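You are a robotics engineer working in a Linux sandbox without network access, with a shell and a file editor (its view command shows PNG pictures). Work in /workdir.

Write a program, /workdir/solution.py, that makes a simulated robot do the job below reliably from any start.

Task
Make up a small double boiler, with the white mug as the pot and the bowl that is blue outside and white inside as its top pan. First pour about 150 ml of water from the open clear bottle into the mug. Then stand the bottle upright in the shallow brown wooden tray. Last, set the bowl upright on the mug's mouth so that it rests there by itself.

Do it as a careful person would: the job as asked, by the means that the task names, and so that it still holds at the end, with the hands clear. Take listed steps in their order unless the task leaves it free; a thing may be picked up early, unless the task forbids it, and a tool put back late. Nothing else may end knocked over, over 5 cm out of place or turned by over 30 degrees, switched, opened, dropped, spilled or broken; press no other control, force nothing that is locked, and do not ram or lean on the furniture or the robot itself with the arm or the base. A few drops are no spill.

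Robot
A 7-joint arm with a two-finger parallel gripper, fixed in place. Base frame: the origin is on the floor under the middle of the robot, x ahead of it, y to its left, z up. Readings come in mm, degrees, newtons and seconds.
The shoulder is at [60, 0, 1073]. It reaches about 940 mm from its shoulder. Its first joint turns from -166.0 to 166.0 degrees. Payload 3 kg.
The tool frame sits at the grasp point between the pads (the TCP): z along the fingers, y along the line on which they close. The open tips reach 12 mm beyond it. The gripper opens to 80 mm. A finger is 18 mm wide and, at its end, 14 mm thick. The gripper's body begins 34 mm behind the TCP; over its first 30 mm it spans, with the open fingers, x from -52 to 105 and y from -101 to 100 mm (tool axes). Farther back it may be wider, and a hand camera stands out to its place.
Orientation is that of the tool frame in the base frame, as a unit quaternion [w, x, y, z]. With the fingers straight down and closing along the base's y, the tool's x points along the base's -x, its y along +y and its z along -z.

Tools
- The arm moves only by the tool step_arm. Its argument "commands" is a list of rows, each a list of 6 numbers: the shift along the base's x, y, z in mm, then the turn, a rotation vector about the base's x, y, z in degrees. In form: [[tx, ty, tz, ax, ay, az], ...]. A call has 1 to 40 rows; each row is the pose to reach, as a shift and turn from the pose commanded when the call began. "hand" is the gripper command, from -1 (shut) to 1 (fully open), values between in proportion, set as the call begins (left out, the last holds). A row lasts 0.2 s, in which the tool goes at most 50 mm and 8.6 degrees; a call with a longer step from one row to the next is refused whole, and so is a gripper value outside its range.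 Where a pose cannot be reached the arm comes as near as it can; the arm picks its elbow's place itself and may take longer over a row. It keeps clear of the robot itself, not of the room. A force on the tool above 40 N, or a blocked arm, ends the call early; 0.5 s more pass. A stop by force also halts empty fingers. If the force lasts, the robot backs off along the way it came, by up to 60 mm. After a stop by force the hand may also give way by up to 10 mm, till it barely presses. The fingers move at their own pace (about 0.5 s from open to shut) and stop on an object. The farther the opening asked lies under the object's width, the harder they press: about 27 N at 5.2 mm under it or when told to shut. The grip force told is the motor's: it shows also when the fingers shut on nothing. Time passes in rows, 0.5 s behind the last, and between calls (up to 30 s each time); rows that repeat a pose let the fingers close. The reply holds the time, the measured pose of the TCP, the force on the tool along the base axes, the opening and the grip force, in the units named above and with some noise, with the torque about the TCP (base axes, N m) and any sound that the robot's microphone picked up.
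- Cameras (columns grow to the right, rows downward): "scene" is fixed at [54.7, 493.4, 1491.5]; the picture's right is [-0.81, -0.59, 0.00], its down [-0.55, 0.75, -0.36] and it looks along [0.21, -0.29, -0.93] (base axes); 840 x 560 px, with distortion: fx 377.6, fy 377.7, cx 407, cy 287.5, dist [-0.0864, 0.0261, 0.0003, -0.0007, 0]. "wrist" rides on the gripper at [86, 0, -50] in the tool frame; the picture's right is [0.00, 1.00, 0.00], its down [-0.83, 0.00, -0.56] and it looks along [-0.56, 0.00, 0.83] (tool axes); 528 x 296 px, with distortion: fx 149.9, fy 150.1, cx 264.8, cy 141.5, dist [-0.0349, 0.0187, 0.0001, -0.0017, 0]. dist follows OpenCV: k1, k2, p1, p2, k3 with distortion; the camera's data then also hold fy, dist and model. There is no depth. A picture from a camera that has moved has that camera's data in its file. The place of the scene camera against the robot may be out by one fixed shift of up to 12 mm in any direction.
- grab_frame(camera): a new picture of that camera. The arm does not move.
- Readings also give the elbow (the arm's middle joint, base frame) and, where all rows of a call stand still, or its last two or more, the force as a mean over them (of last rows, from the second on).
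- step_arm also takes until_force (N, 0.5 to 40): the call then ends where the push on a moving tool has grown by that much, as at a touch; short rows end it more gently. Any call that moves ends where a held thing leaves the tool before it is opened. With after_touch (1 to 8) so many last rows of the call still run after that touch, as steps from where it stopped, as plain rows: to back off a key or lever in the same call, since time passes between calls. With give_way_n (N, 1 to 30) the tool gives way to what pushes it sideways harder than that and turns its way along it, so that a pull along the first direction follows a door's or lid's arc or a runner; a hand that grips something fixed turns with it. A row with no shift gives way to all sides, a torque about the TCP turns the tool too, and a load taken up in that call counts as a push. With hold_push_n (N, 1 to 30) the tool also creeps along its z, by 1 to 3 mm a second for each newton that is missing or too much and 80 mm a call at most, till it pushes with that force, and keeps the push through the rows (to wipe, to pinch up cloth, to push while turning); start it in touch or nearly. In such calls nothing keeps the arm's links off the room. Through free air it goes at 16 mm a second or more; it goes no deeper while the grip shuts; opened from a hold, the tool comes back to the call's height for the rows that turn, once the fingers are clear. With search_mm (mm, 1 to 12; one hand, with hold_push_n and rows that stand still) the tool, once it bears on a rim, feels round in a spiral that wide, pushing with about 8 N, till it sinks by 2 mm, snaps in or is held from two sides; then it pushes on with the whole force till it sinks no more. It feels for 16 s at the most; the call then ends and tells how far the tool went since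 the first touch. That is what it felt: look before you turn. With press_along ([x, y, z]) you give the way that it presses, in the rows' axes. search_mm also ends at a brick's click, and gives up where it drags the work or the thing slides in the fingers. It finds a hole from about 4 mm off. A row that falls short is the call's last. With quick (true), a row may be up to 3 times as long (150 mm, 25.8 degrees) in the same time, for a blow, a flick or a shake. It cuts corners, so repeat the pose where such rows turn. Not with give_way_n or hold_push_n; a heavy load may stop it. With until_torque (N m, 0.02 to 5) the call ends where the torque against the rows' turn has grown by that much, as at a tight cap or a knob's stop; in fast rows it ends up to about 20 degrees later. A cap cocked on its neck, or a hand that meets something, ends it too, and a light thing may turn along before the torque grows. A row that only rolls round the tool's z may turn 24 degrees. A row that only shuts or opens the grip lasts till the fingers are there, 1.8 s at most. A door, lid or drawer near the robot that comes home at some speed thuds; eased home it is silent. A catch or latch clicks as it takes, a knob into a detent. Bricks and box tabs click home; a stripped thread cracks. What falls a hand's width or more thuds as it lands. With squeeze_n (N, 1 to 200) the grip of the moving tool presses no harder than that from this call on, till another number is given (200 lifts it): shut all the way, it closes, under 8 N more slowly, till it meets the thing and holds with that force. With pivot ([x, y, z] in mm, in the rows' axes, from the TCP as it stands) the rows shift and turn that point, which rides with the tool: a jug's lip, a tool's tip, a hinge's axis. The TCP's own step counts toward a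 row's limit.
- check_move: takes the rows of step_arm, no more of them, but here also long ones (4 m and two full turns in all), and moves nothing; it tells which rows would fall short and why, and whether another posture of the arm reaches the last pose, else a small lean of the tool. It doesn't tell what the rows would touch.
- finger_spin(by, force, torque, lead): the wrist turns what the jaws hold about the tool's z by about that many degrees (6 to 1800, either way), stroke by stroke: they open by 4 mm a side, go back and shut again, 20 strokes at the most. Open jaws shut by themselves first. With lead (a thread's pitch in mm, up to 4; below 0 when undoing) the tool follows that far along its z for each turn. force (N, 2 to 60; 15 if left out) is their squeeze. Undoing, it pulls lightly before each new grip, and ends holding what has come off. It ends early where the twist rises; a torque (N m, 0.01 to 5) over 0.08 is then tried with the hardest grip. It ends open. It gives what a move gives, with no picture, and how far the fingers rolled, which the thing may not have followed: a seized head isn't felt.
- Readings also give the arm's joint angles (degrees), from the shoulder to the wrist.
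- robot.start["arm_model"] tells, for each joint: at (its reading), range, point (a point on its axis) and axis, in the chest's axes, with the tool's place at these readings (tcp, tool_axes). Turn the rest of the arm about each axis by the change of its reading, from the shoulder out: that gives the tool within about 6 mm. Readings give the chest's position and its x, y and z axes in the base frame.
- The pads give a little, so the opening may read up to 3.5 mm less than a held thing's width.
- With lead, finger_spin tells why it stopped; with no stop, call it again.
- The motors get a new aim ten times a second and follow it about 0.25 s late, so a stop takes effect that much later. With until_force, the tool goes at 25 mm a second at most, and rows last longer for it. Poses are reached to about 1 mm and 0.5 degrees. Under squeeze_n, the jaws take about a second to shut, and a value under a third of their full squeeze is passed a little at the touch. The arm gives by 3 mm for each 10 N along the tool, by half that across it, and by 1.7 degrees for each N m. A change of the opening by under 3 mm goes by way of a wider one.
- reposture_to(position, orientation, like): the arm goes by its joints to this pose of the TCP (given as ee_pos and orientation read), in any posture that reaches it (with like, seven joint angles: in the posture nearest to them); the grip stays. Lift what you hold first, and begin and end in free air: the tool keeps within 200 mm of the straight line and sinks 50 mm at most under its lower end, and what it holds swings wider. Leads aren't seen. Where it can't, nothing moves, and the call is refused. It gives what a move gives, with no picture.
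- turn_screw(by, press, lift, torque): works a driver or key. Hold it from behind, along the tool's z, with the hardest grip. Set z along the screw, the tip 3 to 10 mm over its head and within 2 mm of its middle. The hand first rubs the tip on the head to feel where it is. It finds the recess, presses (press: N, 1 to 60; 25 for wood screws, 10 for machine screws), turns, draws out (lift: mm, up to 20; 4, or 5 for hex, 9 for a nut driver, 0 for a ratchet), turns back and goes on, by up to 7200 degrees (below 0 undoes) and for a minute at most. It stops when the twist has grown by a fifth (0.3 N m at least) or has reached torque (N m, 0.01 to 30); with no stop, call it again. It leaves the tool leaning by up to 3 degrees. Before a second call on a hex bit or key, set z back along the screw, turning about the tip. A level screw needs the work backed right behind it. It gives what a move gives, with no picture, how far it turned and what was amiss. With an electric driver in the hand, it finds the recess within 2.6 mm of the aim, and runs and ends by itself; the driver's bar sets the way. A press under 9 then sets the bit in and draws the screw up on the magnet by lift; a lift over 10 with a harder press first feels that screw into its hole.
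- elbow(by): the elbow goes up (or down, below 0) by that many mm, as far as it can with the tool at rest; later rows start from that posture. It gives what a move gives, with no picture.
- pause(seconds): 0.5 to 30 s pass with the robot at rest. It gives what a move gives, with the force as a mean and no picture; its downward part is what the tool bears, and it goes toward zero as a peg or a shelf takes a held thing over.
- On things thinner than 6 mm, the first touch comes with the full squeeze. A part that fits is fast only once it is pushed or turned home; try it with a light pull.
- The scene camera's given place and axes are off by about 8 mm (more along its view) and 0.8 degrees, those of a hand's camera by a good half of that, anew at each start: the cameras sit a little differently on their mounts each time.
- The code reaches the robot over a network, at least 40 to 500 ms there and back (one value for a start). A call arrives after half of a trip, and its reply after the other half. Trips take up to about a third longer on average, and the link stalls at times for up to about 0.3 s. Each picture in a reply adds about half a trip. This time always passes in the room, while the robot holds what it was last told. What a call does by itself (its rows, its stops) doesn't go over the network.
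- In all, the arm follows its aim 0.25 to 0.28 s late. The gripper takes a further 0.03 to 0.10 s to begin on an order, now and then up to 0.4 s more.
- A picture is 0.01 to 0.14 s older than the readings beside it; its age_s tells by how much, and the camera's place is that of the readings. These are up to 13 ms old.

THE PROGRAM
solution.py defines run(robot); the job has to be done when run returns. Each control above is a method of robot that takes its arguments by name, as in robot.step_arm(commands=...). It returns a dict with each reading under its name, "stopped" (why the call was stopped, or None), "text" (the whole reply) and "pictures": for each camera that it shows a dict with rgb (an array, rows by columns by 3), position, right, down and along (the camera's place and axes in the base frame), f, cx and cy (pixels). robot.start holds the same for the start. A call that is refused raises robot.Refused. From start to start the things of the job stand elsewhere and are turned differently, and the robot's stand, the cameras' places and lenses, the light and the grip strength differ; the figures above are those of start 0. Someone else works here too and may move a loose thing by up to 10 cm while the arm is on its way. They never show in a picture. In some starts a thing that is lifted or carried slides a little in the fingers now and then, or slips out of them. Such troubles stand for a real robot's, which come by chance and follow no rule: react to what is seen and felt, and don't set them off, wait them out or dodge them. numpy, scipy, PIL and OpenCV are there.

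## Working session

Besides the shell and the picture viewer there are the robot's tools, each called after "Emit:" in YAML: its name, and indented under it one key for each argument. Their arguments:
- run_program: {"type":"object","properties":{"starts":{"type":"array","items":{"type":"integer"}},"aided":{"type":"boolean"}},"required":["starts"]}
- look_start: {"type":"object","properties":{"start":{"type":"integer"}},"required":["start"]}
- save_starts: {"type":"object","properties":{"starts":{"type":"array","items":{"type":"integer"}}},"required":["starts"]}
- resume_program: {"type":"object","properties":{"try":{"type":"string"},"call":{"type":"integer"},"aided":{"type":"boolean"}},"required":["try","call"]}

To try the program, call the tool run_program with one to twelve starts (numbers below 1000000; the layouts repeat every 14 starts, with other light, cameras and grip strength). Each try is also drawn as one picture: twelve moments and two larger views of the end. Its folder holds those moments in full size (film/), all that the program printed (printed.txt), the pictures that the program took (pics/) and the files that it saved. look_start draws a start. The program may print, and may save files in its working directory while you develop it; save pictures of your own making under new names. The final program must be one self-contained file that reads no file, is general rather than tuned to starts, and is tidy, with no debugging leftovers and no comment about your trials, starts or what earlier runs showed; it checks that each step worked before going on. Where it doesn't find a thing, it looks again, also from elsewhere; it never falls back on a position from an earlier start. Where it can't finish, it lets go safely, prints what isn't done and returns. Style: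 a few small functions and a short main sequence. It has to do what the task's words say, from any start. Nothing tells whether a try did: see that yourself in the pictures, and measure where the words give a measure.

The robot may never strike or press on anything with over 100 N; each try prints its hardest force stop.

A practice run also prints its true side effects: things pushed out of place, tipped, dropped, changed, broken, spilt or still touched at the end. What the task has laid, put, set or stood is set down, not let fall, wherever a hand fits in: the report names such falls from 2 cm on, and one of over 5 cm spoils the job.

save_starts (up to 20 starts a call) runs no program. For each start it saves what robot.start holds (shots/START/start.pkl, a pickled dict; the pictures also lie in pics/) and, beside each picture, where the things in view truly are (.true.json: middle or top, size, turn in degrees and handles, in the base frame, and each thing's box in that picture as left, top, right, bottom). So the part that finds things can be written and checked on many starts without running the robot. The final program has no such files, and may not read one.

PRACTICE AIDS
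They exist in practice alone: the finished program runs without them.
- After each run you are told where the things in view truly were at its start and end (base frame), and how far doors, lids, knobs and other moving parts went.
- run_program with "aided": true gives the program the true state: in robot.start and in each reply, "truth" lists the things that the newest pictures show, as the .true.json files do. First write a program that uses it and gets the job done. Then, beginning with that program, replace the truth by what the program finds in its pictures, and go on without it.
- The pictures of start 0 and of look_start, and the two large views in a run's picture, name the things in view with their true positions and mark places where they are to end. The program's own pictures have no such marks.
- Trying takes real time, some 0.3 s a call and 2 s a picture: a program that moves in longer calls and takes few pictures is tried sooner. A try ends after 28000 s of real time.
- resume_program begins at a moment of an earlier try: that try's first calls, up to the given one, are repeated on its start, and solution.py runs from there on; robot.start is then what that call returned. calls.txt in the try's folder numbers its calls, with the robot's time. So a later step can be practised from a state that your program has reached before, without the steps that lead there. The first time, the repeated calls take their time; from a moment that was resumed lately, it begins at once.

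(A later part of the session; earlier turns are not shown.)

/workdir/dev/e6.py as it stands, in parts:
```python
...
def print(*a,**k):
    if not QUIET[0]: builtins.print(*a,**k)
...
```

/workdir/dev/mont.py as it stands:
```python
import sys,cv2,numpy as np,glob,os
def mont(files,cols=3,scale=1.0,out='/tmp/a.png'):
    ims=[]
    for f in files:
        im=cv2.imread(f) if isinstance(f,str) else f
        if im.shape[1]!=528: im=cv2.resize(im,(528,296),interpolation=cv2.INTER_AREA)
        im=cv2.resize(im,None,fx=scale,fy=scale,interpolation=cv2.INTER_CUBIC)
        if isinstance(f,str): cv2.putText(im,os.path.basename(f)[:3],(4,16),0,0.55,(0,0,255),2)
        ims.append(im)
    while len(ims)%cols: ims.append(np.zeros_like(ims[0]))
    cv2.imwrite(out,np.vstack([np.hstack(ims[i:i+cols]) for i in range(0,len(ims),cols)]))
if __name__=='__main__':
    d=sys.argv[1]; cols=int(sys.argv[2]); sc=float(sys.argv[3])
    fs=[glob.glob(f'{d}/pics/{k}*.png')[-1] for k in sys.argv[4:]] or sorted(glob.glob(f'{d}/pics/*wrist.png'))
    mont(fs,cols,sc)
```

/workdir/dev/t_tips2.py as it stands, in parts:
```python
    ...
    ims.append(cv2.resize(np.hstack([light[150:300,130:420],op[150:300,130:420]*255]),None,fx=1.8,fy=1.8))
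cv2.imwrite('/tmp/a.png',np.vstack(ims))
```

Emit:
run_program:
  starts: [31415,27182,16180,57721,14142,86602,69314,43429,91596,12020,73205,66016]

```text
start 31415: the program ran to its end; ended at 309 s after 102 calls; force stops 0; side effects: none; picture: runs/030_start31415/film.png
truly, at the start (base frame, mm): water bottle middle [679.0, 452.0, 846.0], turned -79.0 degrees; mug middle [418.0, 530.0, 787.0], turned 0.0 degrees; piece tray top [224.0, 602.0, 745.0], turned -174.0 degrees; bowl middle [470.0, 730.0, 774.0], turned 0.0 degrees
truly, at the end (base frame, mm): water bottle middle [223.0, 605.0, 851.0], turned -91.0 degrees; mug middle [418.0, 530.0, 787.0], turned -1.0 degrees; piece tray top [224.0, 602.0, 745.0], turned -175.0 degrees; bowl middle [399.0, 531.0, 867.0], turned -5.0 degrees
truly, parts that move: work light switch turns from -10 (shut) to 10 (open) degrees: 10 at the start, 10 to 10 on the way, 10 at the end; top desk pedestal drawer slides from 0 (shut) to 455 (open) mm: 0 at the start, 0 to 0 on the way, 0 at the end; kitchen scale tare button slides from 0 (shut) to 2 (open) mm: -0 at the start, -0 to -0 on the way, -0 at the end; clock start key slides from 0 (shut) to 2 (open) mm: -0 at the start, -0 to -0 on the way, -0 at the end; clock minutes key slides from 0 (shut) to 2 (open) mm: -0 at the start, -0 to -0 on the way, -0 at the end; clock clear key slides from 0 (shut) to 2 (open) mm: -0 at the start, -0 to -0 on the way, -0 at the end; clock rocker turns from -6 (shut) to 6 (open) degrees: 6 at the start, 6 to 6 on the way, 6 at the end; clock battery lid turns from 0 (shut) to 110 (open) degrees: -0 at the start, -0 to -0 on the way, -0 at the end
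Poured 149 ml.
The double boiler is made up.

start 27182: the program ran to its end; ended at 328 s after 100 calls; force stops 0; side effects: none; picture: runs/030_start27182/film.png
truly, at the start (base frame, mm): water bottle middle [300.0, 404.0, 846.0], turned -163.0 degrees; mug middle [318.0, 530.0, 787.0], turned 0.0 degrees; piece tray top [159.0, 454.0, 745.0], turned -100.0 degrees; bowl middle [370.0, 730.0, 774.0], turned 0.0 degrees
truly, at the end (base frame, mm): water bottle middle [159.0, 452.0, 851.0], turned 25.0 degrees; mug middle [317.0, 530.0, 787.0], turned 1.0 degrees; piece tray top [159.0, 454.0, 745.0], turned -100.0 degrees; bowl middle [300.0, 530.0, 867.0], turned -4.0 degrees; piece tray middle [159.0, 454.0, 751.0], turned -100.0 degrees
truly, parts that move: clock start key slides from 0 (shut) to 2 (open) mm: -0 at the start, -0 to -0 on the way, -0 at the end; clock clear key slides from 0 (shut) to 2 (open) mm: -0 at the start, -0 to -0 on the way, -0 at the end; clock minutes key slides from 0 (shut) to 2 (open) mm: -0 at the start, -0 to -0 on the way, -0 at the end; clock rocker turns from -6 (shut) to 6 (open) degrees: 6 at the start, 6 to 6 on the way, 6 at the end; clock battery lid turns from 0 (shut) to 110 (open) degrees: -0 at the start, -0 to -0 on the way, -0 at the end; top desk pedestal drawer slides from 0 (shut) to 455 (open) mm: 0 at the start, 0 to 0 on the way, 0 at the end
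Poured 152 ml.
The double boiler is made up.

start 16180: the program ran to its end; ended at 269 s after 96 calls; force stops 0; side effects: none; picture: runs/030_start16180/film.png
truly, at the start (base frame, mm): water bottle middle [602.0, 410.0, 846.0], turned -111.0 degrees; mug middle [418.0, 480.0, 787.0], turned 0.0 degrees; piece tray top [52.0, 406.0, 745.0], turned 96.0 degrees; bowl middle [470.0, 680.0, 774.0], turned 0.0 degrees; piece tray middle [52.0, 406.0, 751.0], turned 96.0 degrees
truly, at the end (base frame, mm): bowl middle [401.0, 479.0, 867.0], turned -31.0 degrees; lid middle [280.0, 750.0, 746.0], turned 0.0 degrees
truly, parts that move: kitchen scale tare button slides from 0 (shut) to 2 (open) mm: -0 at the start, -0 to -0 on the way, -0 at the end; work light switch turns from -10 (shut) to 10 (open) degrees: 10 at the start, 10 to 10 on the way, 10 at the end; top desk pedestal drawer slides from 0 (shut) to 455 (open) mm: 0 at the start, 0 to 0 on the way, 0 at the end; clock rocker turns from -6 (shut) to 6 (open) degrees: 6 at the start, 6 to 6 on the way, 6 at the end; clock battery lid turns from 0 (shut) to 110 (open) degrees: -0 at the start, -0 to -0 on the way, -0 at the end; clock minutes key slides from 0 (shut) to 2 (open) mm: -0 at the start, -0 to -0 on the way, -0 at the end; clock clear key slides from 0 (shut) to 2 (open) mm: -0 at the start, -0 to -0 on the way, -0 at the end; clock start key slides from 0 (shut) to 2 (open) mm: -0 at the start, -0 to -0 on the way, -0 at the end
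Poured 159 ml.
The double boiler is made up.

start 57721: the program ran to its end; ended at 360 s after 119 calls; force stops 0; side effects: none; picture: runs/030_start57721/film.png
truly, at the start (base frame, mm): water bottle middle [679.0, 452.0, 846.0], turned -79.0 degrees; mug middle [418.0, 530.0, 787.0], turned 0.0 degrees; piece tray top [224.0, 602.0, 745.0], turned -174.0 degrees; bowl middle [470.0, 730.0, 774.0], turned 0.0 degrees; piece tray middle [224.0, 602.0, 751.0], turned -174.0 degrees
truly, at the end (base frame, mm): water bottle middle [223.0, 600.0, 851.0], turned -100.0 degrees; mug middle [417.0, 530.0, 787.0], turned 0.0 degrees; bowl middle [399.0, 531.0, 867.0], turned -1.0 degrees
truly, parts that move: work light switch turns from -10 (shut) to 10 (open) degrees: 10 at the start, 10 to 10 on the way, 10 at the end; top desk pedestal drawer slides from 0 (shut) to 455 (open) mm: 0 at the start, 0 to 0 on the way, 0 at the end; kitchen scale tare button slides from 0 (shut) to 2 (open) mm: -0 at the start, -0 to -0 on the way, -0 at the end; clock start key slides from 0 (shut) to 2 (open) mm: -0 at the start, -0 to -0 on the way, -0 at the end; clock minutes key slides from 0 (shut) to 2 (open) mm: -0 at the start, -0 to -0 on the way, -0 at the end; clock clear key slides from 0 (shut) to 2 (open) mm: -0 at the start, -0 to -0 on the way, -0 at the end; clock rocker turns from -6 (shut) to 6 (open) degrees: 6 at the start, 6 to 6 on the way, 6 at the end; clock battery lid turns from 0 (shut) to 110 (open) degrees: -0 at the start, -0 to -0 on the way, -0 at the end
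pour_water: the bottle has slipped in the hand
Poured 147 ml.
The double boiler is made up.

start 14142: the program ran to its end; ended at 344 s after 127 calls; force stops 0; side effects: none; picture: runs/030_start14142/film.png
truly, at the start (base frame, mm): water bottle middle [706.0, 93.0, 846.0], turned -95.0 degrees; mug middle [423.0, 327.0, 787.0], turned -45.0 degrees; piece tray top [317.0, 491.0, 745.0], turned -7.0 degrees; bowl middle [601.0, 431.0, 774.0], turned -45.0 degrees; kitchen scale tare button middle [791.0, 141.0, 759.0], slid to -0.0 (shut 0.0, open 2.0)
truly, at the end (base frame, mm): water bottle middle [320.0, 490.0, 851.0], turned 136.0 degrees; mug middle [421.0, 327.0, 787.0], turned -47.0 degrees; bowl middle [409.0, 340.0, 867.0], turned -1.0 degrees
truly, parts that move: kitchen scale tare button slides from 0 (shut) to 2 (open) mm: -0 at the start, -0 to -0 on the way, -0 at the end; work light switch turns from -10 (shut) to 10 (open) degrees: 10 at the start, 10 to 10 on the way, 10 at the end; clock start key slides from 0 (shut) to 2 (open) mm: -0 at the start, -0 to -0 on the way, -0 at the end; clock minutes key slides from 0 (shut) to 2 (open) mm: -0 at the start, -0 to -0 on the way, -0 at the end; clock rocker turns from -6 (shut) to 6 (open) degrees: 6 at the start, 6 to 6 on the way, 6 at the end; clock clear key slides from 0 (shut) to 2 (open) mm: -0 at the start, -0 to -0 on the way, -0 at the end; clock battery lid turns from 0 (shut) to 110 (open) degrees: -0 at the start, -0 to -0 on the way, -0 at the end
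Poured 139 ml.
seat_bowl: the bowl has slipped in the hand
The double boiler is made up.

start 86602: the program ran to its end; ended at 378 s after 136 calls; force stops 0; side effects: none; picture: runs/030_start86602/film.png
truly, at the start (base frame, mm): water bottle middle [761.0, 33.0, 846.0], turned -106.0 degrees; mug middle [635.0, 115.0, 787.0], turned -45.0 degrees; piece tray top [293.0, 402.0, 745.0], turned -155.0 degrees; bowl middle [813.0, 219.0, 774.0], turned -45.0 degrees; piece tray middle [293.0, 402.0, 751.0], turned -155.0 degrees; chess rook middle [429.0, 638.0, 795.0], turned -46.0 degrees; chess knight middle [449.0, 657.0, 798.0], turned -15.0 degrees; chess pawn middle [406.0, 660.0, 793.0], turned -53.0 degrees
truly, at the end (base frame, mm): water bottle middle [297.0, 405.0, 851.0], turned -35.0 degrees; mug middle [635.0, 114.0, 787.0], turned -45.0 degrees; bowl middle [623.0, 127.0, 867.0], turned -75.0 degrees; lid middle [728.0, 403.0, 746.0], turned -45.0 degrees
truly, parts that move: kitchen scale tare button slides from 0 (shut) to 2 (open) mm: -0 at the start, -0 to -0 on the way, -0 at the end; work light switch turns from -10 (shut) to 10 (open) degrees: 10 at the start, 10 to 10 on the way, 10 at the end; clock clear key slides from 0 (shut) to 2 (open) mm: -0 at the start, -0 to -0 on the way, -0 at the end; clock minutes key slides from 0 (shut) to 2 (open) mm: -0 at the start, -0 to -0 on the way, -0 at the end; clock start key slides from 0 (shut) to 2 (open) mm: -0 at the start, -0 to -0 on the way, -0 at the end; clock rocker turns from -6 (shut) to 6 (open) degrees: 6 at the start, 6 to 6 on the way, 6 at the end; clock battery lid turns from 0 (shut) to 110 (open) degrees: -0 at the start, -0 to -0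 on the way, -0 at the end
pour_water: the bottle has slipped in the hand
pour_water: the bottle has slipped in the hand
Poured 148 ml.
The double boiler is made up.

start 69314: the program ran to its end; ended at 273 s after 96 calls; force stops 0; side effects: none; picture: runs/030_start69314/film.png
truly, at the start (base frame, mm): water bottle middle [611.0, 469.0, 846.0], turned -28.0 degrees; mug middle [368.0, 480.0, 787.0], turned 0.0 degrees; piece tray top [190.0, 454.0, 745.0], turned -124.0 degrees; bowl middle [420.0, 680.0, 774.0], turned 0.0 degrees
truly, at the end (base frame, mm): water bottle middle [189.0, 452.0, 851.0], turned -174.0 degrees; bowl middle [350.0, 480.0, 867.0], turned -67.0 degrees; piece tray middle [190.0, 454.0, 751.0], turned -124.0 degrees; lid middle [230.0, 750.0, 746.0], turned 0.0 degrees
truly, parts that move: kitchen scale tare button slides from 0 (shut) to 2 (open) mm: -0 at the start, -0 to -0 on the way, -0 at the end; work light switch turns from -10 (shut) to 10 (open) degrees: 10 at the start, 10 to 10 on the way, 10 at the end; clock minutes key slides from 0 (shut) to 2 (open) mm: -0 at the start, -0 to -0 on the way, -0 at the end; clock clear key slides from 0 (shut) to 2 (open) mm: -0 at the start, -0 to -0 on the way, -0 at the end; clock rocker turns from -6 (shut) to 6 (open) degrees: 6 at the start, 6 to 6 on the way, 6 at the end; clock battery lid turns from 0 (shut) to 110 (open) degrees: -0 at the start, -0 to -0 on the way, -0 at the end; clock start key slides from 0 (shut) to 2 (open) mm: -0 at the start, -0 to -0 on the way, -0 at the end
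Poured 145 ml.
The double boiler is made up.

start 43429: the program ran to its end; ended at 357 s after 110 calls; force stops 0; side effects: none; picture: runs/030_start43429/film.png
truly, at the start (base frame, mm): water bottle middle [780.0, -168.0, 846.0], turned -175.0 degrees; mug middle [600.0, 79.0, 787.0], turned -45.0 degrees; piece tray top [295.0, 349.0, 745.0], turned 177.0 degrees; bowl middle [778.0, 184.0, 774.0], turned -45.0 degrees; piece tray middle [295.0, 349.0, 751.0], turned 177.0 degrees; chess rook middle [394.0, 603.0, 795.0], turned -46.0 degrees; chess knight middle [414.0, 622.0, 798.0], turned -15.0 degrees; chess pawn middle [371.0, 625.0, 793.0], turned -53.0 degrees; chess bishop middle [430.0, 641.0, 798.0], turned 41.0 degrees; chess pawn middle [389.0, 641.0, 793.0], turned -95.0 degrees; chess king middle [450.0, 660.0, 803.0], turned -3.0 degrees; chess pawn middle [408.0, 662.0, 793.0], turned 10.0 degrees
truly, at the end (base frame, mm): water bottle middle [293.0, 352.0, 851.0], turned -74.0 degrees; mug middle [600.0, 78.0, 787.0], turned -46.0 degrees; piece tray top [295.0, 349.0, 745.0], turned 177.0 degrees; bowl middle [588.0, 91.0, 867.0], turned -82.0 degrees; lid middle [693.0, 368.0, 746.0], turned -45.0 degrees
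truly, parts that move: kitchen scale tare button slides from 0 (shut) to 2 (open) mm: -0 at the start, -0 to -0 on the way, -0 at the end; work light switch turns from -10 (shut) to 10 (open) degrees: 10 at the start, 10 to 10 on the way, 10 at the end; top desk pedestal drawer slides from 0 (shut) to 455 (open) mm: 0 at the start, 0 to 0 on the way, 0 at the end; clock minutes key slides from 0 (shut) to 2 (open) mm: -0 at the start, -0 to -0 on the way, -0 at the end; clock start key slides from 0 (shut) to 2 (open) mm: -0 at the start, -0 to -0 on the way, -0 at the end; clock clear key slides from 0 (shut) to 2 (open) mm: -0 at the start, -0 to -0 on the way, -0 at the end; clock rocker turns from -6 (shut) to 6 (open) degrees: 6 at the start, 6 to 6 on the way, 6 at the end; clock battery lid turns from 0 (shut) to 110 (open) degrees: -0 at the start, -0 to -0 on the way, -0 at the end
Poured 142 ml.
The double boiler is made up.

start 91596: the program ran to its end; ended at 328 s after 118 calls; force stops 0; side effects: none; picture: runs/030_start91596/film.png
truly, at the start (base frame, mm): water bottle middle [300.0, 404.0, 846.0], turned -163.0 degrees; mug middle [318.0, 530.0, 787.0], turned 0.0 degrees; piece tray top [159.0, 454.0, 745.0], turned -100.0 degrees; bowl middle [370.0, 730.0, 774.0], turned 0.0 degrees
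truly, at the end (base frame, mm): water bottle middle [159.0, 453.0, 851.0], turned 22.0 degrees; mug middle [318.0, 530.0, 787.0], turned 1.0 degrees; bowl middle [299.0, 531.0, 867.0], turned -5.0 degrees; piece tray middle [159.0, 454.0, 751.0], turned -100.0 degrees
truly, parts that move: clock start key slides from 0 (shut) to 2 (open) mm: -0 at the start, -0 to -0 on the way, -0 at the end; clock minutes key slides from 0 (shut) to 2 (open) mm: -0 at the start, -0 to -0 on the way, -0 at the end; kitchen scale tare button slides from 0 (shut) to 2 (open) mm: -0 at the start, -0 to -0 on the way, -0 at the end; clock rocker turns from -6 (shut) to 6 (open) degrees: 6 at the start, 6 to 6 on the way, 6 at the end; clock battery lid turns from 0 (shut) to 110 (open) degrees: -0 at the start, -0 to -0 on the way, -0 at the end; clock clear key slides from 0 (shut) to 2 (open) mm: -0 at the start, -0 to -0 on the way, -0 at the end
pour_water: stopped in row 8: the held thing left the tool; the commanded pose is now the measured one
Poured 153 ml.
The double boiler is made up.

start 12020: the program ran to its end; ended at 303 s after 100 calls; force stops 0; side effects: none; picture: runs/030_start12020/film.png
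truly, at the start (base frame, mm): water bottle middle [300.0, 404.0, 846.0], turned -163.0 degrees; mug middle [318.0, 530.0, 787.0], turned 0.0 degrees; piece tray top [159.0, 454.0, 745.0], turned -100.0 degrees; bowl middle [370.0, 730.0, 774.0], turned 0.0 degrees
truly, at the end (base frame, mm): water bottle middle [160.0, 455.0, 851.0], turned 25.0 degrees; mug middle [317.0, 531.0, 787.0], turned -1.0 degrees; bowl middle [300.0, 531.0, 867.0], turned -5.0 degrees; piece tray middle [159.0, 454.0, 751.0], turned -100.0 degrees
truly, parts that move: kitchen scale tare button slides from 0 (shut) to 2 (open) mm: -0 at the start, -0 to -0 on the way, -0 at the end; clock rocker turns from -6 (shut) to 6 (open) degrees: 6 at the start, 6 to 6 on the way, 6 at the end; clock battery lid turns from 0 (shut) to 110 (open) degrees: -0 at the start, -0 to -0 on the way, -0 at the end; clock clear key slides from 0 (shut) to 2 (open) mm: -0 at the start, -0 to -0 on the way, -0 at the end; clock minutes key slides from 0 (shut) to 2 (open) mm: -0 at the start, -0 to -0 on the way, -0 at the end; clock start key slides from 0 (shut) to 2 (open) mm: -0 at the start, -0 to -0 on the way, -0 at the end; work light switch turns from -10 (shut) to 10 (open) degrees: 10 at the start, 10 to 10 on the way, 10 at the end
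Poured 146 ml.
The double boiler is made up.

start 73205: the program ran to its end; ended at 338 s after 104 calls; force stops 0; side effects: none; picture: runs/030_start73205/film.png
truly, at the start (base frame, mm): water bottle middle [679.0, 452.0, 846.0], turned -79.0 degrees; mug middle [418.0, 530.0, 787.0], turned 0.0 degrees; piece tray top [224.0, 602.0, 745.0], turned -174.0 degrees; bowl middle [470.0, 730.0, 774.0], turned 0.0 degrees
truly, at the end (base frame, mm): water bottle middle [223.0, 604.0, 851.0], turned -91.0 degrees; mug middle [418.0, 530.0, 787.0], turned -1.0 degrees; bowl middle [399.0, 531.0, 867.0], turned 11.0 degrees
truly, parts that move: kitchen scale tare button slides from 0 (shut) to 2 (open) mm: -0 at the start, -0 to -0 on the way, -0 at the end; work light switch turns from -10 (shut) to 10 (open) degrees: 10 at the start, 10 to 10 on the way, 10 at the end; top desk pedestal drawer slides from 0 (shut) to 455 (open) mm: 0 at the start, 0 to 0 on the way, 0 at the end; clock start key slides from 0 (shut) to 2 (open) mm: -0 at the start, -0 to -0 on the way, -0 at the end; clock minutes key slides from 0 (shut) to 2 (open) mm: -0 at the start, -0 to -0 on the way, -0 at the end; clock clear key slides from 0 (shut) to 2 (open) mm: -0 at the start, -0 to -0 on the way, -0 at the end; clock rocker turns from -6 (shut) to 6 (open) degrees: 6 at the start, 6 to 6 on the way, 6 at the end; clock battery lid turns from 0 (shut) to 110 (open) degrees: -0 at the start, -0 to -0 on the way, -0 at the end
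Poured 146 ml.
The double boiler is made up.

start 66016: the program ran to its end; ended at 317 s after 100 calls; force stops 0; side effects: none; picture: runs/030_start66016/film.png
truly, at the start (base frame, mm): water bottle middle [618.0, 578.0, 846.0], turned -177.0 degrees; mug middle [418.0, 480.0, 787.0], turned 0.0 degrees; piece tray top [6.0, 403.0, 745.0], turned -87.0 degrees; bowl middle [470.0, 680.0, 774.0], turned 0.0 degrees
truly, at the end (base frame, mm): water bottle middle [1.0, 404.0, 851.0], turned 72.0 degrees; bowl middle [400.0, 480.0, 867.0], turned -37.0 degrees; lid middle [280.0, 750.0, 746.0], turned 0.0 degrees
truly, parts that move: work light switch turns from -10 (shut) to 10 (open) degrees: 10 at the start, 10 to 10 on the way, 10 at the end; kitchen scale tare button slides from 0 (shut) to 2 (open) mm: -0 at the start, -0 to -0 on the way, -0 at the end; clock clear key slides from 0 (shut) to 2 (open) mm: -0 at the start, -0 to -0 on the way, -0 at the end; clock minutes key slides from 0 (shut) to 2 (open) mm: -0 at the start, -0 to -0 on the way, -0 at the end; clock rocker turns from -6 (shut) to 6 (open) degrees: 6 at the start, 6 to 6 on the way, 6 at the end; clock start key slides from 0 (shut) to 2 (open) mm: -0 at the start, -0 to -0 on the way, -0 at the end; clock battery lid turns from 0 (shut) to 110 (open) degrees: -0 at the start, -0 to -0 on the way, -0 at the end
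Poured 149 ml.
The double boiler is made up.
```

```bash
cd /workdir; ls runs/030_start16180/film; python - <<'E'
import cv2,numpy as np,glob
ims=[]
for s in [31415,27182,16180,57721,14142,86602,69314,43429,91596,12020,73205,66016]:
    f=cv2.imread(f'runs/030_start{s}/film.png')[600:1000,20:620]
    g=(f[...,1]>200)&(f[...,0]<90)&(f[...,2]<90)
    m=(f[...,0]>200)&(f[...,2]>200)&(f[...,1]<90)
    last=cv2.imread(sorted(glob.glob(f'runs/030_start{s}/film/*'))[-1]); k=last.shape[1]/600
    ys,xs=np.nonzero(m|g); cy=int(np.median(ys)*k); cx=int(np.median(np.nonzero(m)[1])*k) if m.any() else int(np.median(xs)*k)
    x0=int(np.clip(cx-140,0,last.shape[1]-280)); y0=int(np.clip(cy-115,0,last.shape[0]-210))
    c=cv2.resize(last[y0:y0+210,x0:x0+280],(400,300),interpolation=cv2.INTER_CUBIC); cv2.putText(c,str(s),(5,20),0,0.7,(0,0,255),2); ims.append(c)
cv2.imwrite('/tmp/a.png',np.vstack([np.hstack(ims[i:i+4]) for i in (0,4,8)]))
E
sed -n 14,32p runs/030_start91596/calls.txt | tr '\n' ';'
```

```text
00_0s.png
01_13s.png
02_53s.png
03_86s.png
04_99s.png
05_116s.png
06_139s.png
07_169s.png
08_191s.png
09_214s.png
10_252s.png
11_269s.png
14 36.1 s reposture_to;15 36.2 s grab_frame;16 44.4 s step_arm;17 44.5 s grab_frame;18 47.2 s step_arm;19 47.3 s grab_frame;20 52.0 s step_arm;21 53.8 s step_arm;22 53.9 s grab_frame;23 56.9 s step_arm;24 58.5 s pause;25 59.5 s step_arm;26 61.3 s step_arm;27 63.1 s step_arm;28 65.2 s step_arm;29 67.0 s step_arm;30 69.3 s reposture_to;31 69.4 s grab_frame;32 71.2 s reposture_to;
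```

View /tmp/a.png

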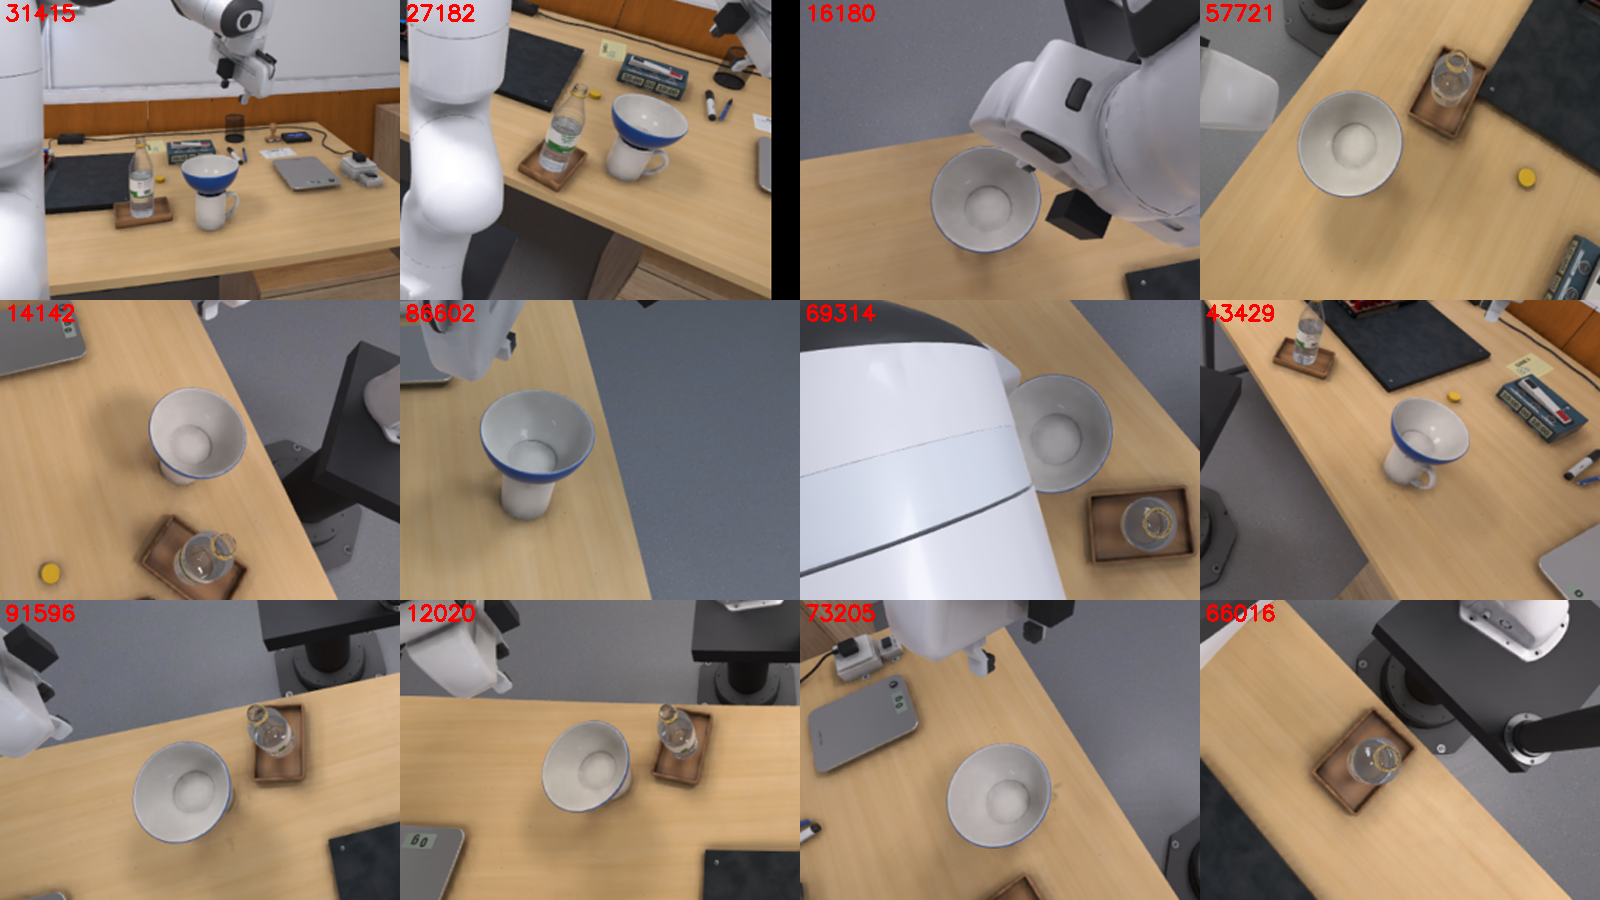

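```bash
cd /workdir; python - <<'E'
import sys,glob; sys.path.insert(0,'dev')
from mont import mont
a=sorted(glob.glob('runs/030_start16180/pics/*wrist.png')); b=sorted(glob.glob('runs/030_start91596/pics/*wrist.png'))
print(len(a),len(b))
mont([a[19],a[20],a[-1],b[10],b[11],b[12]],3)
E
```

```text
30 35
```

View /tmp/a.png

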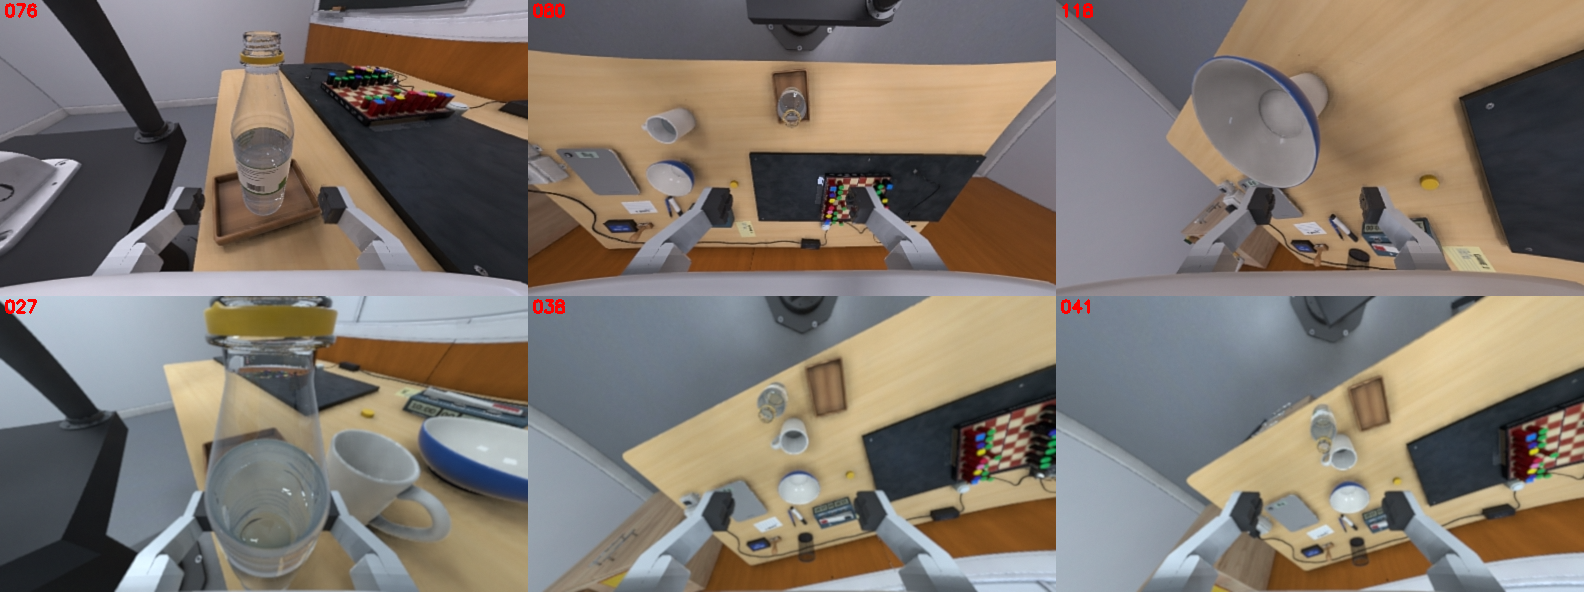

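Emit:
run_program:
  starts: [140003,280004,420005,560007,700009,840011,154003,294004,434005,574007,714009,854011]

```text
start 140003: the program ran to its end; ended at 290 s after 98 calls; force stops 0; side effects: none; picture: runs/031_start140003/film.png
truly, at the start (base frame, mm): water bottle middle [546.0, 507.0, 846.0], turned 10.0 degrees; mug middle [418.0, 580.0, 787.0], turned 0.0 degrees; piece tray top [48.0, 534.0, 745.0], turned 86.0 degrees; bowl middle [470.0, 780.0, 774.0], turned 0.0 degrees
truly, at the end (base frame, mm): water bottle middle [43.0, 534.0, 851.0], turned 45.0 degrees; piece tray top [48.0, 534.0, 745.0], turned 86.0 degrees; bowl middle [401.0, 580.0, 867.0], turned -30.0 degrees
truly, parts that move: kitchen scale tare button slides from 0 (shut) to 2 (open) mm: -0 at the start, -0 to -0 on the way, -0 at the end; work light switch turns from -10 (shut) to 10 (open) degrees: 10 at the start, 10 to 10 on the way, 10 at the end; clock rocker turns from -6 (shut) to 6 (open) degrees: 6 at the start, 6 to 6 on the way, 6 at the end; clock battery lid turns from 0 (shut) to 110 (open) degrees: -0 at the start, -0 to -0 on the way, -0 at the end; clock clear key slides from 0 (shut) to 2 (open) mm: -0 at the start, -0 to -0 on the way, -0 at the end; clock start key slides from 0 (shut) to 2 (open) mm: -0 at the start, -0 to -0 on the way, -0 at the end
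Poured 141 ml.
The double boiler is made up.

start 280004: the program ran to its end; ended at 99 s after 31 calls; force stops 0; side effects: water tipped; spilled 191 ml or g; water was dropped, not set down; something was spilt; picture: runs/031_start280004/film.png
truly, at the start (base frame, mm): water bottle middle [753.0, 454.0, 846.0], turned 157.0 degrees; mug middle [418.0, 530.0, 787.0], turned 0.0 degrees; piece tray top [193.0, 469.0, 745.0], turned -6.0 degrees; bowl middle [470.0, 730.0, 774.0], turned 0.0 degrees; piece tray middle [193.0, 469.0, 751.0], turned -6.0 degrees
truly, at the end (base frame, mm): water bottle middle [677.0, 536.0, 771.0], turned 115.0 degrees; mug middle [418.0, 530.0, 787.0], turned 0.0 degrees; piece tray top [193.0, 469.0, 745.0], turned -6.0 degrees; bowl middle [470.0, 730.0, 774.0], turned 0.0 degrees
truly, parts that move: kitchen scale tare button slides from 0 (shut) to 2 (open) mm: -0 at the start, -0 to -0 on the way, -0 at the end; work light switch turns from -10 (shut) to 10 (open) degrees: 10 at the start, 10 to 10 on the way, 10 at the end; top desk pedestal drawer slides from 0 (shut) to 455 (open) mm: 0 at the start, 0 to 0 on the way, 0 at the end
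pour_water: the bottle has slipped in the hand
Stopped: stopped in row 23: the held thing left the tool; the commanded pose is now the measured one. Not done: pour_water, stand_bottle, seat_bowl.

start 420005: the program ran to its end; ended at 305 s after 100 calls; force stops 0; side effects: none; picture: runs/031_start420005/film.png
truly, at the start (base frame, mm): water bottle middle [491.0, 603.0, 846.0], turned 32.0 degrees; mug middle [368.0, 580.0, 787.0], turned 0.0 degrees; piece tray top [144.0, 559.0, 745.0], turned -8.0 degrees; bowl middle [420.0, 780.0, 774.0], turned 0.0 degrees; piece tray middle [144.0, 559.0, 751.0], turned -8.0 degrees
truly, at the end (base frame, mm): water bottle middle [143.0, 562.0, 851.0], turned 16.0 degrees; mug middle [368.0, 580.0, 787.0], turned -2.0 degrees; piece tray top [144.0, 559.0, 745.0], turned -7.0 degrees; bowl middle [350.0, 581.0, 867.0], turned 13.0 degrees
truly, parts that move: kitchen scale tare button slides from 0 (shut) to 2 (open) mm: -0 at the start, -0 to -0 on the way, -0 at the end; top desk pedestal drawer slides from 0 (shut) to 455 (open) mm: 0 at the start, 0 to 0 on the way, 0 at the end; clock rocker turns from -6 (shut) to 6 (open) degrees: 6 at the start, 6 to 6 on the way, 6 at the end; clock battery lid turns from 0 (shut) to 110 (open) degrees: -0 at the start, -0 to -0 on the way, -0 at the end; clock clear key slides from 0 (shut) to 2 (open) mm: -0 at the start, -0 to -0 on the way, -0 at the end; clock minutes key slides from 0 (shut) to 2 (open) mm: -0 at the start, -0 to -0 on the way, -0 at the end; clock start key slides from 0 (shut) to 2 (open) mm: -0 at the start, -0 to -0 on the way, -0 at the end
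Poured 132 ml.
The double boiler is made up.

start 560007: the program ran to its end; ended at 298 s after 100 calls; force stops 0; side effects: none; picture: runs/031_start560007/film.png
truly, at the start (base frame, mm): water bottle middle [499.0, 561.0, 846.0], turned -68.0 degrees; mug middle [368.0, 530.0, 787.0], turned 0.0 degrees; piece tray top [186.0, 553.0, 745.0], turned -27.0 degrees; bowl middle [420.0, 730.0, 774.0], turned 0.0 degrees
truly, at the end (base frame, mm): water bottle middle [187.0, 551.0, 851.0], turned -102.0 degrees; mug middle [367.0, 530.0, 787.0], turned -1.0 degrees; bowl middle [349.0, 531.0, 867.0], turned -4.0 degrees; piece tray middle [186.0, 553.0, 751.0], turned -27.0 degrees
truly, parts that move: kitchen scale tare button slides from 0 (shut) to 2 (open) mm: -0 at the start, -0 to -0 on the way, -0 at the end; work light switch turns from -10 (shut) to 10 (open) degrees: 10 at the start, 10 to 10 on the way, 10 at the end; clock rocker turns from -6 (shut) to 6 (open) degrees: 6 at the start, 6 to 6 on the way, 6 at the end; clock battery lid turns from 0 (shut) to 110 (open) degrees: -0 at the start, -0 to -0 on the way, -0 at the end; clock clear key slides from 0 (shut) to 2 (open) mm: -0 at the start, -0 to -0 on the way, -0 at the end; clock minutes key slides from 0 (shut) to 2 (open) mm: -0 at the start, -0 to -0 on the way, -0 at the end; clock start key slides from 0 (shut) to 2 (open) mm: -0 at the start, -0 to -0 on the way, -0 at the end
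Poured 154 ml.
The double boiler is made up.

start 700009: the program ran to its end; ended at 272 s after 92 calls; force stops 0; side effects: none; picture: runs/031_start700009/film.png
truly, at the start (base frame, mm): water bottle middle [712.0, 611.0, 846.0], turned 153.0 degrees; mug middle [368.0, 580.0, 787.0], turned 0.0 degrees; piece tray top [155.0, 478.0, 745.0], turned 54.0 degrees; bowl middle [420.0, 780.0, 774.0], turned 0.0 degrees
truly, at the end (base frame, mm): water bottle middle [153.0, 478.0, 851.0], turned -134.0 degrees; mug middle [368.0, 580.0, 787.0], turned 0.0 degrees; piece tray top [155.0, 478.0, 745.0], turned 54.0 degrees; bowl middle [349.0, 580.0, 867.0], turned 27.0 degrees
truly, parts that move: kitchen scale tare button slides from 0 (shut) to 2 (open) mm: -0 at the start, -0 to -0 on the way, -0 at the end; work light switch turns from -10 (shut) to 10 (open) degrees: 10 at the start, 10 to 10 on the way, 10 at the end; clock rocker turns from -6 (shut) to 6 (open) degrees: 6 at the start, 6 to 6 on the way, 6 at the end; clock battery lid turns from 0 (shut) to 110 (open) degrees: -0 at the start, -0 to -0 on the way, -0 at the end; clock clear key slides from 0 (shut) to 2 (open) mm: -0 at the start, -0 to -0 on the way, -0 at the end; clock minutes key slides from 0 (shut) to 2 (open) mm: -0 at the start, -0 to -0 on the way, -0 at the end; clock start key slides from 0 (shut) to 2 (open) mm: -0 at the start, -0 to -0 on the way, -0 at the end
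Poured 141 ml.
The double boiler is made up.

start 840011: the program ran to its end; ended at 349 s after 126 calls; force stops 0; side effects: none; picture: runs/031_start840011/film.png
truly, at the start (base frame, mm): water bottle middle [861.0, 37.0, 846.0], turned 41.0 degrees; mug middle [670.0, 150.0, 787.0], turned -45.0 degrees; piece tray top [385.0, 456.0, 745.0], turned -96.0 degrees; bowl middle [849.0, 255.0, 774.0], turned -45.0 degrees; piece tray middle [385.0, 456.0, 751.0], turned -96.0 degrees
truly, at the end (base frame, mm): water bottle middle [382.0, 458.0, 851.0], turned 140.0 degrees; mug middle [671.0, 149.0, 787.0], turned -45.0 degrees; bowl middle [659.0, 163.0, 867.0], turned -77.0 degrees; lid middle [764.0, 438.0, 746.0], turned -45.0 degrees
truly, parts that move: kitchen scale tare button slides from 0 (shut) to 2 (open) mm: -0 at the start, -0 to -0 on the way, -0 at the end; work light switch turns from -10 (shut) to 10 (open) degrees: 10 at the start, 10 to 10 on the way, 10 at the end; clock minutes key slides from 0 (shut) to 2 (open) mm: -0 at the start, -0 to -0 on the way, -0 at the end; clock start key slides from 0 (shut) to 2 (open) mm: -0 at the start, -0 to -0 on the way, -0 at the end; clock rocker turns from -6 (shut) to 6 (open) degrees: 6 at the start, 6 to 6 on the way, 6 at the end; clock battery lid turns from 0 (shut) to 110 (open) degrees: -0 at the start, -0 to -0 on the way, -0 at the end; clock clear key slides from 0 (shut) to 2 (open) mm: -0 at the start, -0 to -0 on the way, -0 at the end
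pour_water: the bottle has slipped in the hand
Poured 154 ml.
The double boiler is made up.

start 154003: the program ran to its end; ended at 294 s after 100 calls; force stops 0; side effects: none; picture: runs/031_start154003/film.png
truly, at the start (base frame, mm): water bottle middle [546.0, 507.0, 846.0], turned 10.0 degrees; mug middle [418.0, 580.0, 787.0], turned 0.0 degrees; piece tray top [48.0, 534.0, 745.0], turned 86.0 degrees; bowl middle [470.0, 780.0, 774.0], turned 0.0 degrees
truly, at the end (base frame, mm): water bottle middle [54.0, 532.0, 851.0], turned 50.0 degrees; mug middle [418.0, 580.0, 787.0], turned 0.0 degrees; piece tray top [48.0, 534.0, 745.0], turned 86.0 degrees; bowl middle [400.0, 580.0, 867.0], turned -31.0 degrees
truly, parts that move: kitchen scale tare button slides from 0 (shut) to 2 (open) mm: -0 at the start, -0 to -0 on the way, -0 at the end; work light switch turns from -10 (shut) to 10 (open) degrees: 10 at the start, 10 to 10 on the way, 10 at the end; top desk pedestal drawer slides from 0 (shut) to 455 (open) mm: 0 at the start, 0 to 0 on the way, 0 at the end; clock rocker turns from -6 (shut) to 6 (open) degrees: 6 at the start, 6 to 6 on the way, 6 at the end; clock battery lid turns from 0 (shut) to 110 (open) degrees: -0 at the start, -0 to -0 on the way, -0 at the end; clock start key slides from 0 (shut) to 2 (open) mm: -0 at the start, -0 to -0 on the way, -0 at the end
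Poured 156 ml.
The double boiler is made up.

start 294004: the program ran to its end; ended at 296 s after 100 calls; force stops 0; side effects: none; picture: runs/031_start294004/film.png
truly, at the start (base frame, mm): water bottle middle [753.0, 454.0, 846.0], turned 157.0 degrees; mug middle [418.0, 530.0, 787.0], turned 0.0 degrees; piece tray top [193.0, 469.0, 745.0], turned -6.0 degrees; bowl middle [470.0, 730.0, 774.0], turned 0.0 degrees; piece tray middle [193.0, 469.0, 751.0], turned -6.0 degrees
truly, at the end (base frame, mm): water bottle middle [187.0, 473.0, 851.0], turned -155.0 degrees; bowl middle [401.0, 530.0, 867.0], turned -50.0 degrees; piece tray middle [193.0, 469.0, 751.0], turned -6.0 degrees; lid middle [280.0, 800.0, 746.0], turned 0.0 degrees
truly, parts that move: kitchen scale tare button slides from 0 (shut) to 2 (open) mm: -0 at the start, -0 to -0 on the way, -0 at the end; work light switch turns from -10 (shut) to 10 (open) degrees: 10 at the start, 10 to 10 on the way, 10 at the end; top desk pedestal drawer slides from 0 (shut) to 455 (open) mm: 0 at the start, 0 to 0 on the way, 0 at the end; clock rocker turns from -6 (shut) to 6 (open) degrees: 6 at the start, 6 to 6 on the way, 6 at the end; clock battery lid turns from 0 (shut) to 110 (open) degrees: -0 at the start, -0 to -0 on the way, -0 at the end; clock minutes key slides from 0 (shut) to 2 (open) mm: -0 at the start, -0 to -0 on the way, -0 at the end; clock clear key slides from 0 (shut) to 2 (open) mm: -0 at the start, -0 to -0 on the way, -0 at the end; clock start key slides from 0 (shut) to 2 (open) mm: -0 at the start, -0 to -0 on the way, -0 at the end
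Poured 153 ml.
The double boiler is made up.

start 434005: the program ran to its end; ended at 303 s after 100 calls; force stops 0; side effects: none; picture: runs/031_start434005/film.png
truly, at the start (base frame, mm): water bottle middle [491.0, 603.0, 846.0], turned 32.0 degrees; mug middle [368.0, 580.0, 787.0], turned 0.0 degrees; piece tray top [144.0, 559.0, 745.0], turned -8.0 degrees; bowl middle [420.0, 780.0, 774.0], turned 0.0 degrees; piece tray middle [144.0, 559.0, 751.0], turned -8.0 degrees
truly, at the end (base frame, mm): water bottle middle [144.0, 561.0, 851.0], turned 17.0 degrees; mug middle [367.0, 581.0, 787.0], turned 1.0 degrees; piece tray top [144.0, 559.0, 745.0], turned -8.0 degrees; bowl middle [349.0, 581.0, 867.0], turned 27.0 degrees
truly, parts that move: kitchen scale tare button slides from 0 (shut) to 2 (open) mm: -0 at the start, -0 to -0 on the way, -0 at the end; clock clear key slides from 0 (shut) to 2 (open) mm: -0 at the start, -0 to -0 on the way, -0 at the end; clock minutes key slides from 0 (shut) to 2 (open) mm: -0 at the start, -0 to -0 on the way, -0 at the end; clock start key slides from 0 (shut) to 2 (open) mm: -0 at the start, -0 to -0 on the way, -0 at the end; clock rocker turns from -6 (shut) to 6 (open) degrees: 6 at the start, 6 to 6 on the way, 6 at the end; clock battery lid turns from 0 (shut) to 110 (open) degrees: -0 at the start, -0 to -0 on the way, -0 at the end
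Poured 148 ml.
The double boiler is made up.

start 574007: the program ran to its end; ended at 301 s after 100 calls; force stops 0; side effects: none; picture: runs/031_start574007/film.png
truly, at the start (base frame, mm): water bottle middle [499.0, 561.0, 846.0], turned -68.0 degrees; mug middle [368.0, 530.0, 787.0], turned 0.0 degrees; piece tray top [186.0, 553.0, 745.0], turned -27.0 degrees; bowl middle [420.0, 730.0, 774.0], turned 0.0 degrees; piece tray middle [186.0, 553.0, 751.0], turned -27.0 degrees
truly, at the end (base frame, mm): water bottle middle [185.0, 546.0, 851.0], turned -98.0 degrees; mug middle [367.0, 530.0, 787.0], turned 0.0 degrees; bowl middle [349.0, 531.0, 867.0], turned -8.0 degrees; piece tray middle [186.0, 553.0, 751.0], turned -27.0 degrees
truly, parts that move: kitchen scale tare button slides from 0 (shut) to 2 (open) mm: -0 at the start, -0 to -0 on the way, -0 at the end; work light switch turns from -10 (shut) to 10 (open) degrees: 10 at the start, 10 to 10 on the way, 10 at the end; clock clear key slides from 0 (shut) to 2 (open) mm: -0 at the start, -0 to -0 on the way, -0 at the end; clock minutes key slides from 0 (shut) to 2 (open) mm: -0 at the start, -0 to -0 on the way, -0 at the end; clock start key slides from 0 (shut) to 2 (open) mm: -0 at the start, -0 to -0 on the way, -0 at the end; clock rocker turns from -6 (shut) to 6 (open) degrees: 6 at the start, 6 to 6 on the way, 6 at the end; clock battery lid turns from 0 (shut) to 110 (open) degrees: -0 at the start, -0 to -0 on the way, -0 at the end
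Poured 153 ml.
The double boiler is made up.

start 714009: the program ran to its end; ended at 356 s after 104 calls; force stops 0; side effects: none; picture: runs/031_start714009/film.png
truly, at the start (base frame, mm): water bottle middle [712.0, 611.0, 846.0], turned 153.0 degrees; mug middle [368.0, 580.0, 787.0], turned 0.0 degrees; piece tray top [155.0, 478.0, 745.0], turned 54.0 degrees; bowl middle [420.0, 780.0, 774.0], turned 0.0 degrees; piece tray middle [155.0, 478.0, 751.0], turned 54.0 degrees
truly, at the end (base frame, mm): water bottle middle [151.0, 479.0, 851.0], turned -135.0 degrees; mug middle [367.0, 581.0, 787.0], turned 1.0 degrees; piece tray top [155.0, 478.0, 745.0], turned 54.0 degrees; bowl middle [349.0, 581.0, 867.0], turned 27.0 degrees
truly, parts that move: kitchen scale tare button slides from 0 (shut) to 2 (open) mm: -0 at the start, -0 to -0 on the way, -0 at the end; work light switch turns from -10 (shut) to 10 (open) degrees: 10 at the start, 10 to 10 on the way, 10 at the end; clock clear key slides from 0 (shut) to 2 (open) mm: -0 at the start, -0 to -0 on the way, -0 at the end; clock minutes key slides from 0 (shut) to 2 (open) mm: -0 at the start, -0 to -0 on the way, -0 at the end; clock start key slides from 0 (shut) to 2 (open) mm: -0 at the start, -0 to -0 on the way, -0 at the end; clock rocker turns from -6 (shut) to 6 (open) degrees: 6 at the start, 6 to 6 on the way, 6 at the end; clock battery lid turns from 0 (shut) to 110 (open) degrees: -0 at the start, -0 to -0 on the way, -0 at the end
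Poured 155 ml.
The double boiler is made up.

start 854011: the program ran to its end; ended at 371 s after 122 calls; force stops 0; side effects: none; picture: runs/031_start854011/film.png
truly, at the start (base frame, mm): water bottle middle [861.0, 38.0, 846.0], turned 41.0 degrees; mug middle [670.0, 150.0, 787.0], turned -45.0 degrees; piece tray top [385.0, 456.0, 745.0], turned -95.0 degrees; bowl middle [848.0, 255.0, 774.0], turned -45.0 degrees
truly, at the end (base frame, mm): water bottle middle [382.0, 458.0, 851.0], turned 134.0 degrees; mug middle [670.0, 148.0, 787.0], turned -47.0 degrees; bowl middle [657.0, 162.0, 867.0], turned -85.0 degrees; lid middle [764.0, 439.0, 746.0], turned -45.0 degrees
truly, parts that move: work light switch turns from -10 (shut) to 10 (open) degrees: 10 at the start, 10 to 10 on the way, 10 at the end; kitchen scale tare button slides from 0 (shut) to 2 (open) mm: -0 at the start, -0 to -0 on the way, -0 at the end; clock clear key slides from 0 (shut) to 2 (open) mm: -0 at the start, -0 to -0 on the way, -0 at the end; clock minutes key slides from 0 (shut) to 2 (open) mm: -0 at the start, -0 to -0 on the way, -0 at the end; clock start key slides from 0 (shut) to 2 (open) mm: -0 at the start, -0 to -0 on the way, -0 at the end; clock rocker turns from -6 (shut) to 6 (open) degrees: 6 at the start, 6 to 6 on the way, 6 at the end; clock battery lid turns from 0 (shut) to 110 (open) degrees: -0 at the start, -0 to -0 on the way, -0 at the end
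Poured 148 ml.
The double boiler is made up.
```

```bash
cd /workdir; sed -n 20,31p runs/031_start280004/calls.txt | tr '\n' ';'; python - <<'E'
import sys,glob,cv2; sys.path.insert(0,'dev')
from mont import mont
a=sorted(glob.glob('runs/031_start280004/pics/*wrist.png')); f=sorted(glob.glob('runs/031_start280004/film/*'))
print([x[-13:] for x in a[10:]],[x[-10:] for x in f])
mont(a[10:]+f[-3:],3)
E
```

```text
20 52.8 s step_arm;21 54.7 s step_arm;22 54.9 s grab_frame;23 58.3 s step_arm;24 58.5 s grab_frame;25 80.1 s pause;26 86.3 s step_arm;27 86.5 s grab_frame;28 90.0 s step_arm;29 90.2 s grab_frame;30 93.0 s pause;31 98.7 s step_arm;['027_wrist.png', '030_wrist.png', '035_wrist.png', '037_wrist.png'] ['/00_0s.png', '/01_8s.png', '02_14s.png', '03_34s.png', '04_45s.png', '05_53s.png', '06_58s.png', '07_80s.png', '08_86s.png', '09_93s.png', '10_99s.png', '11_99s.png']
```

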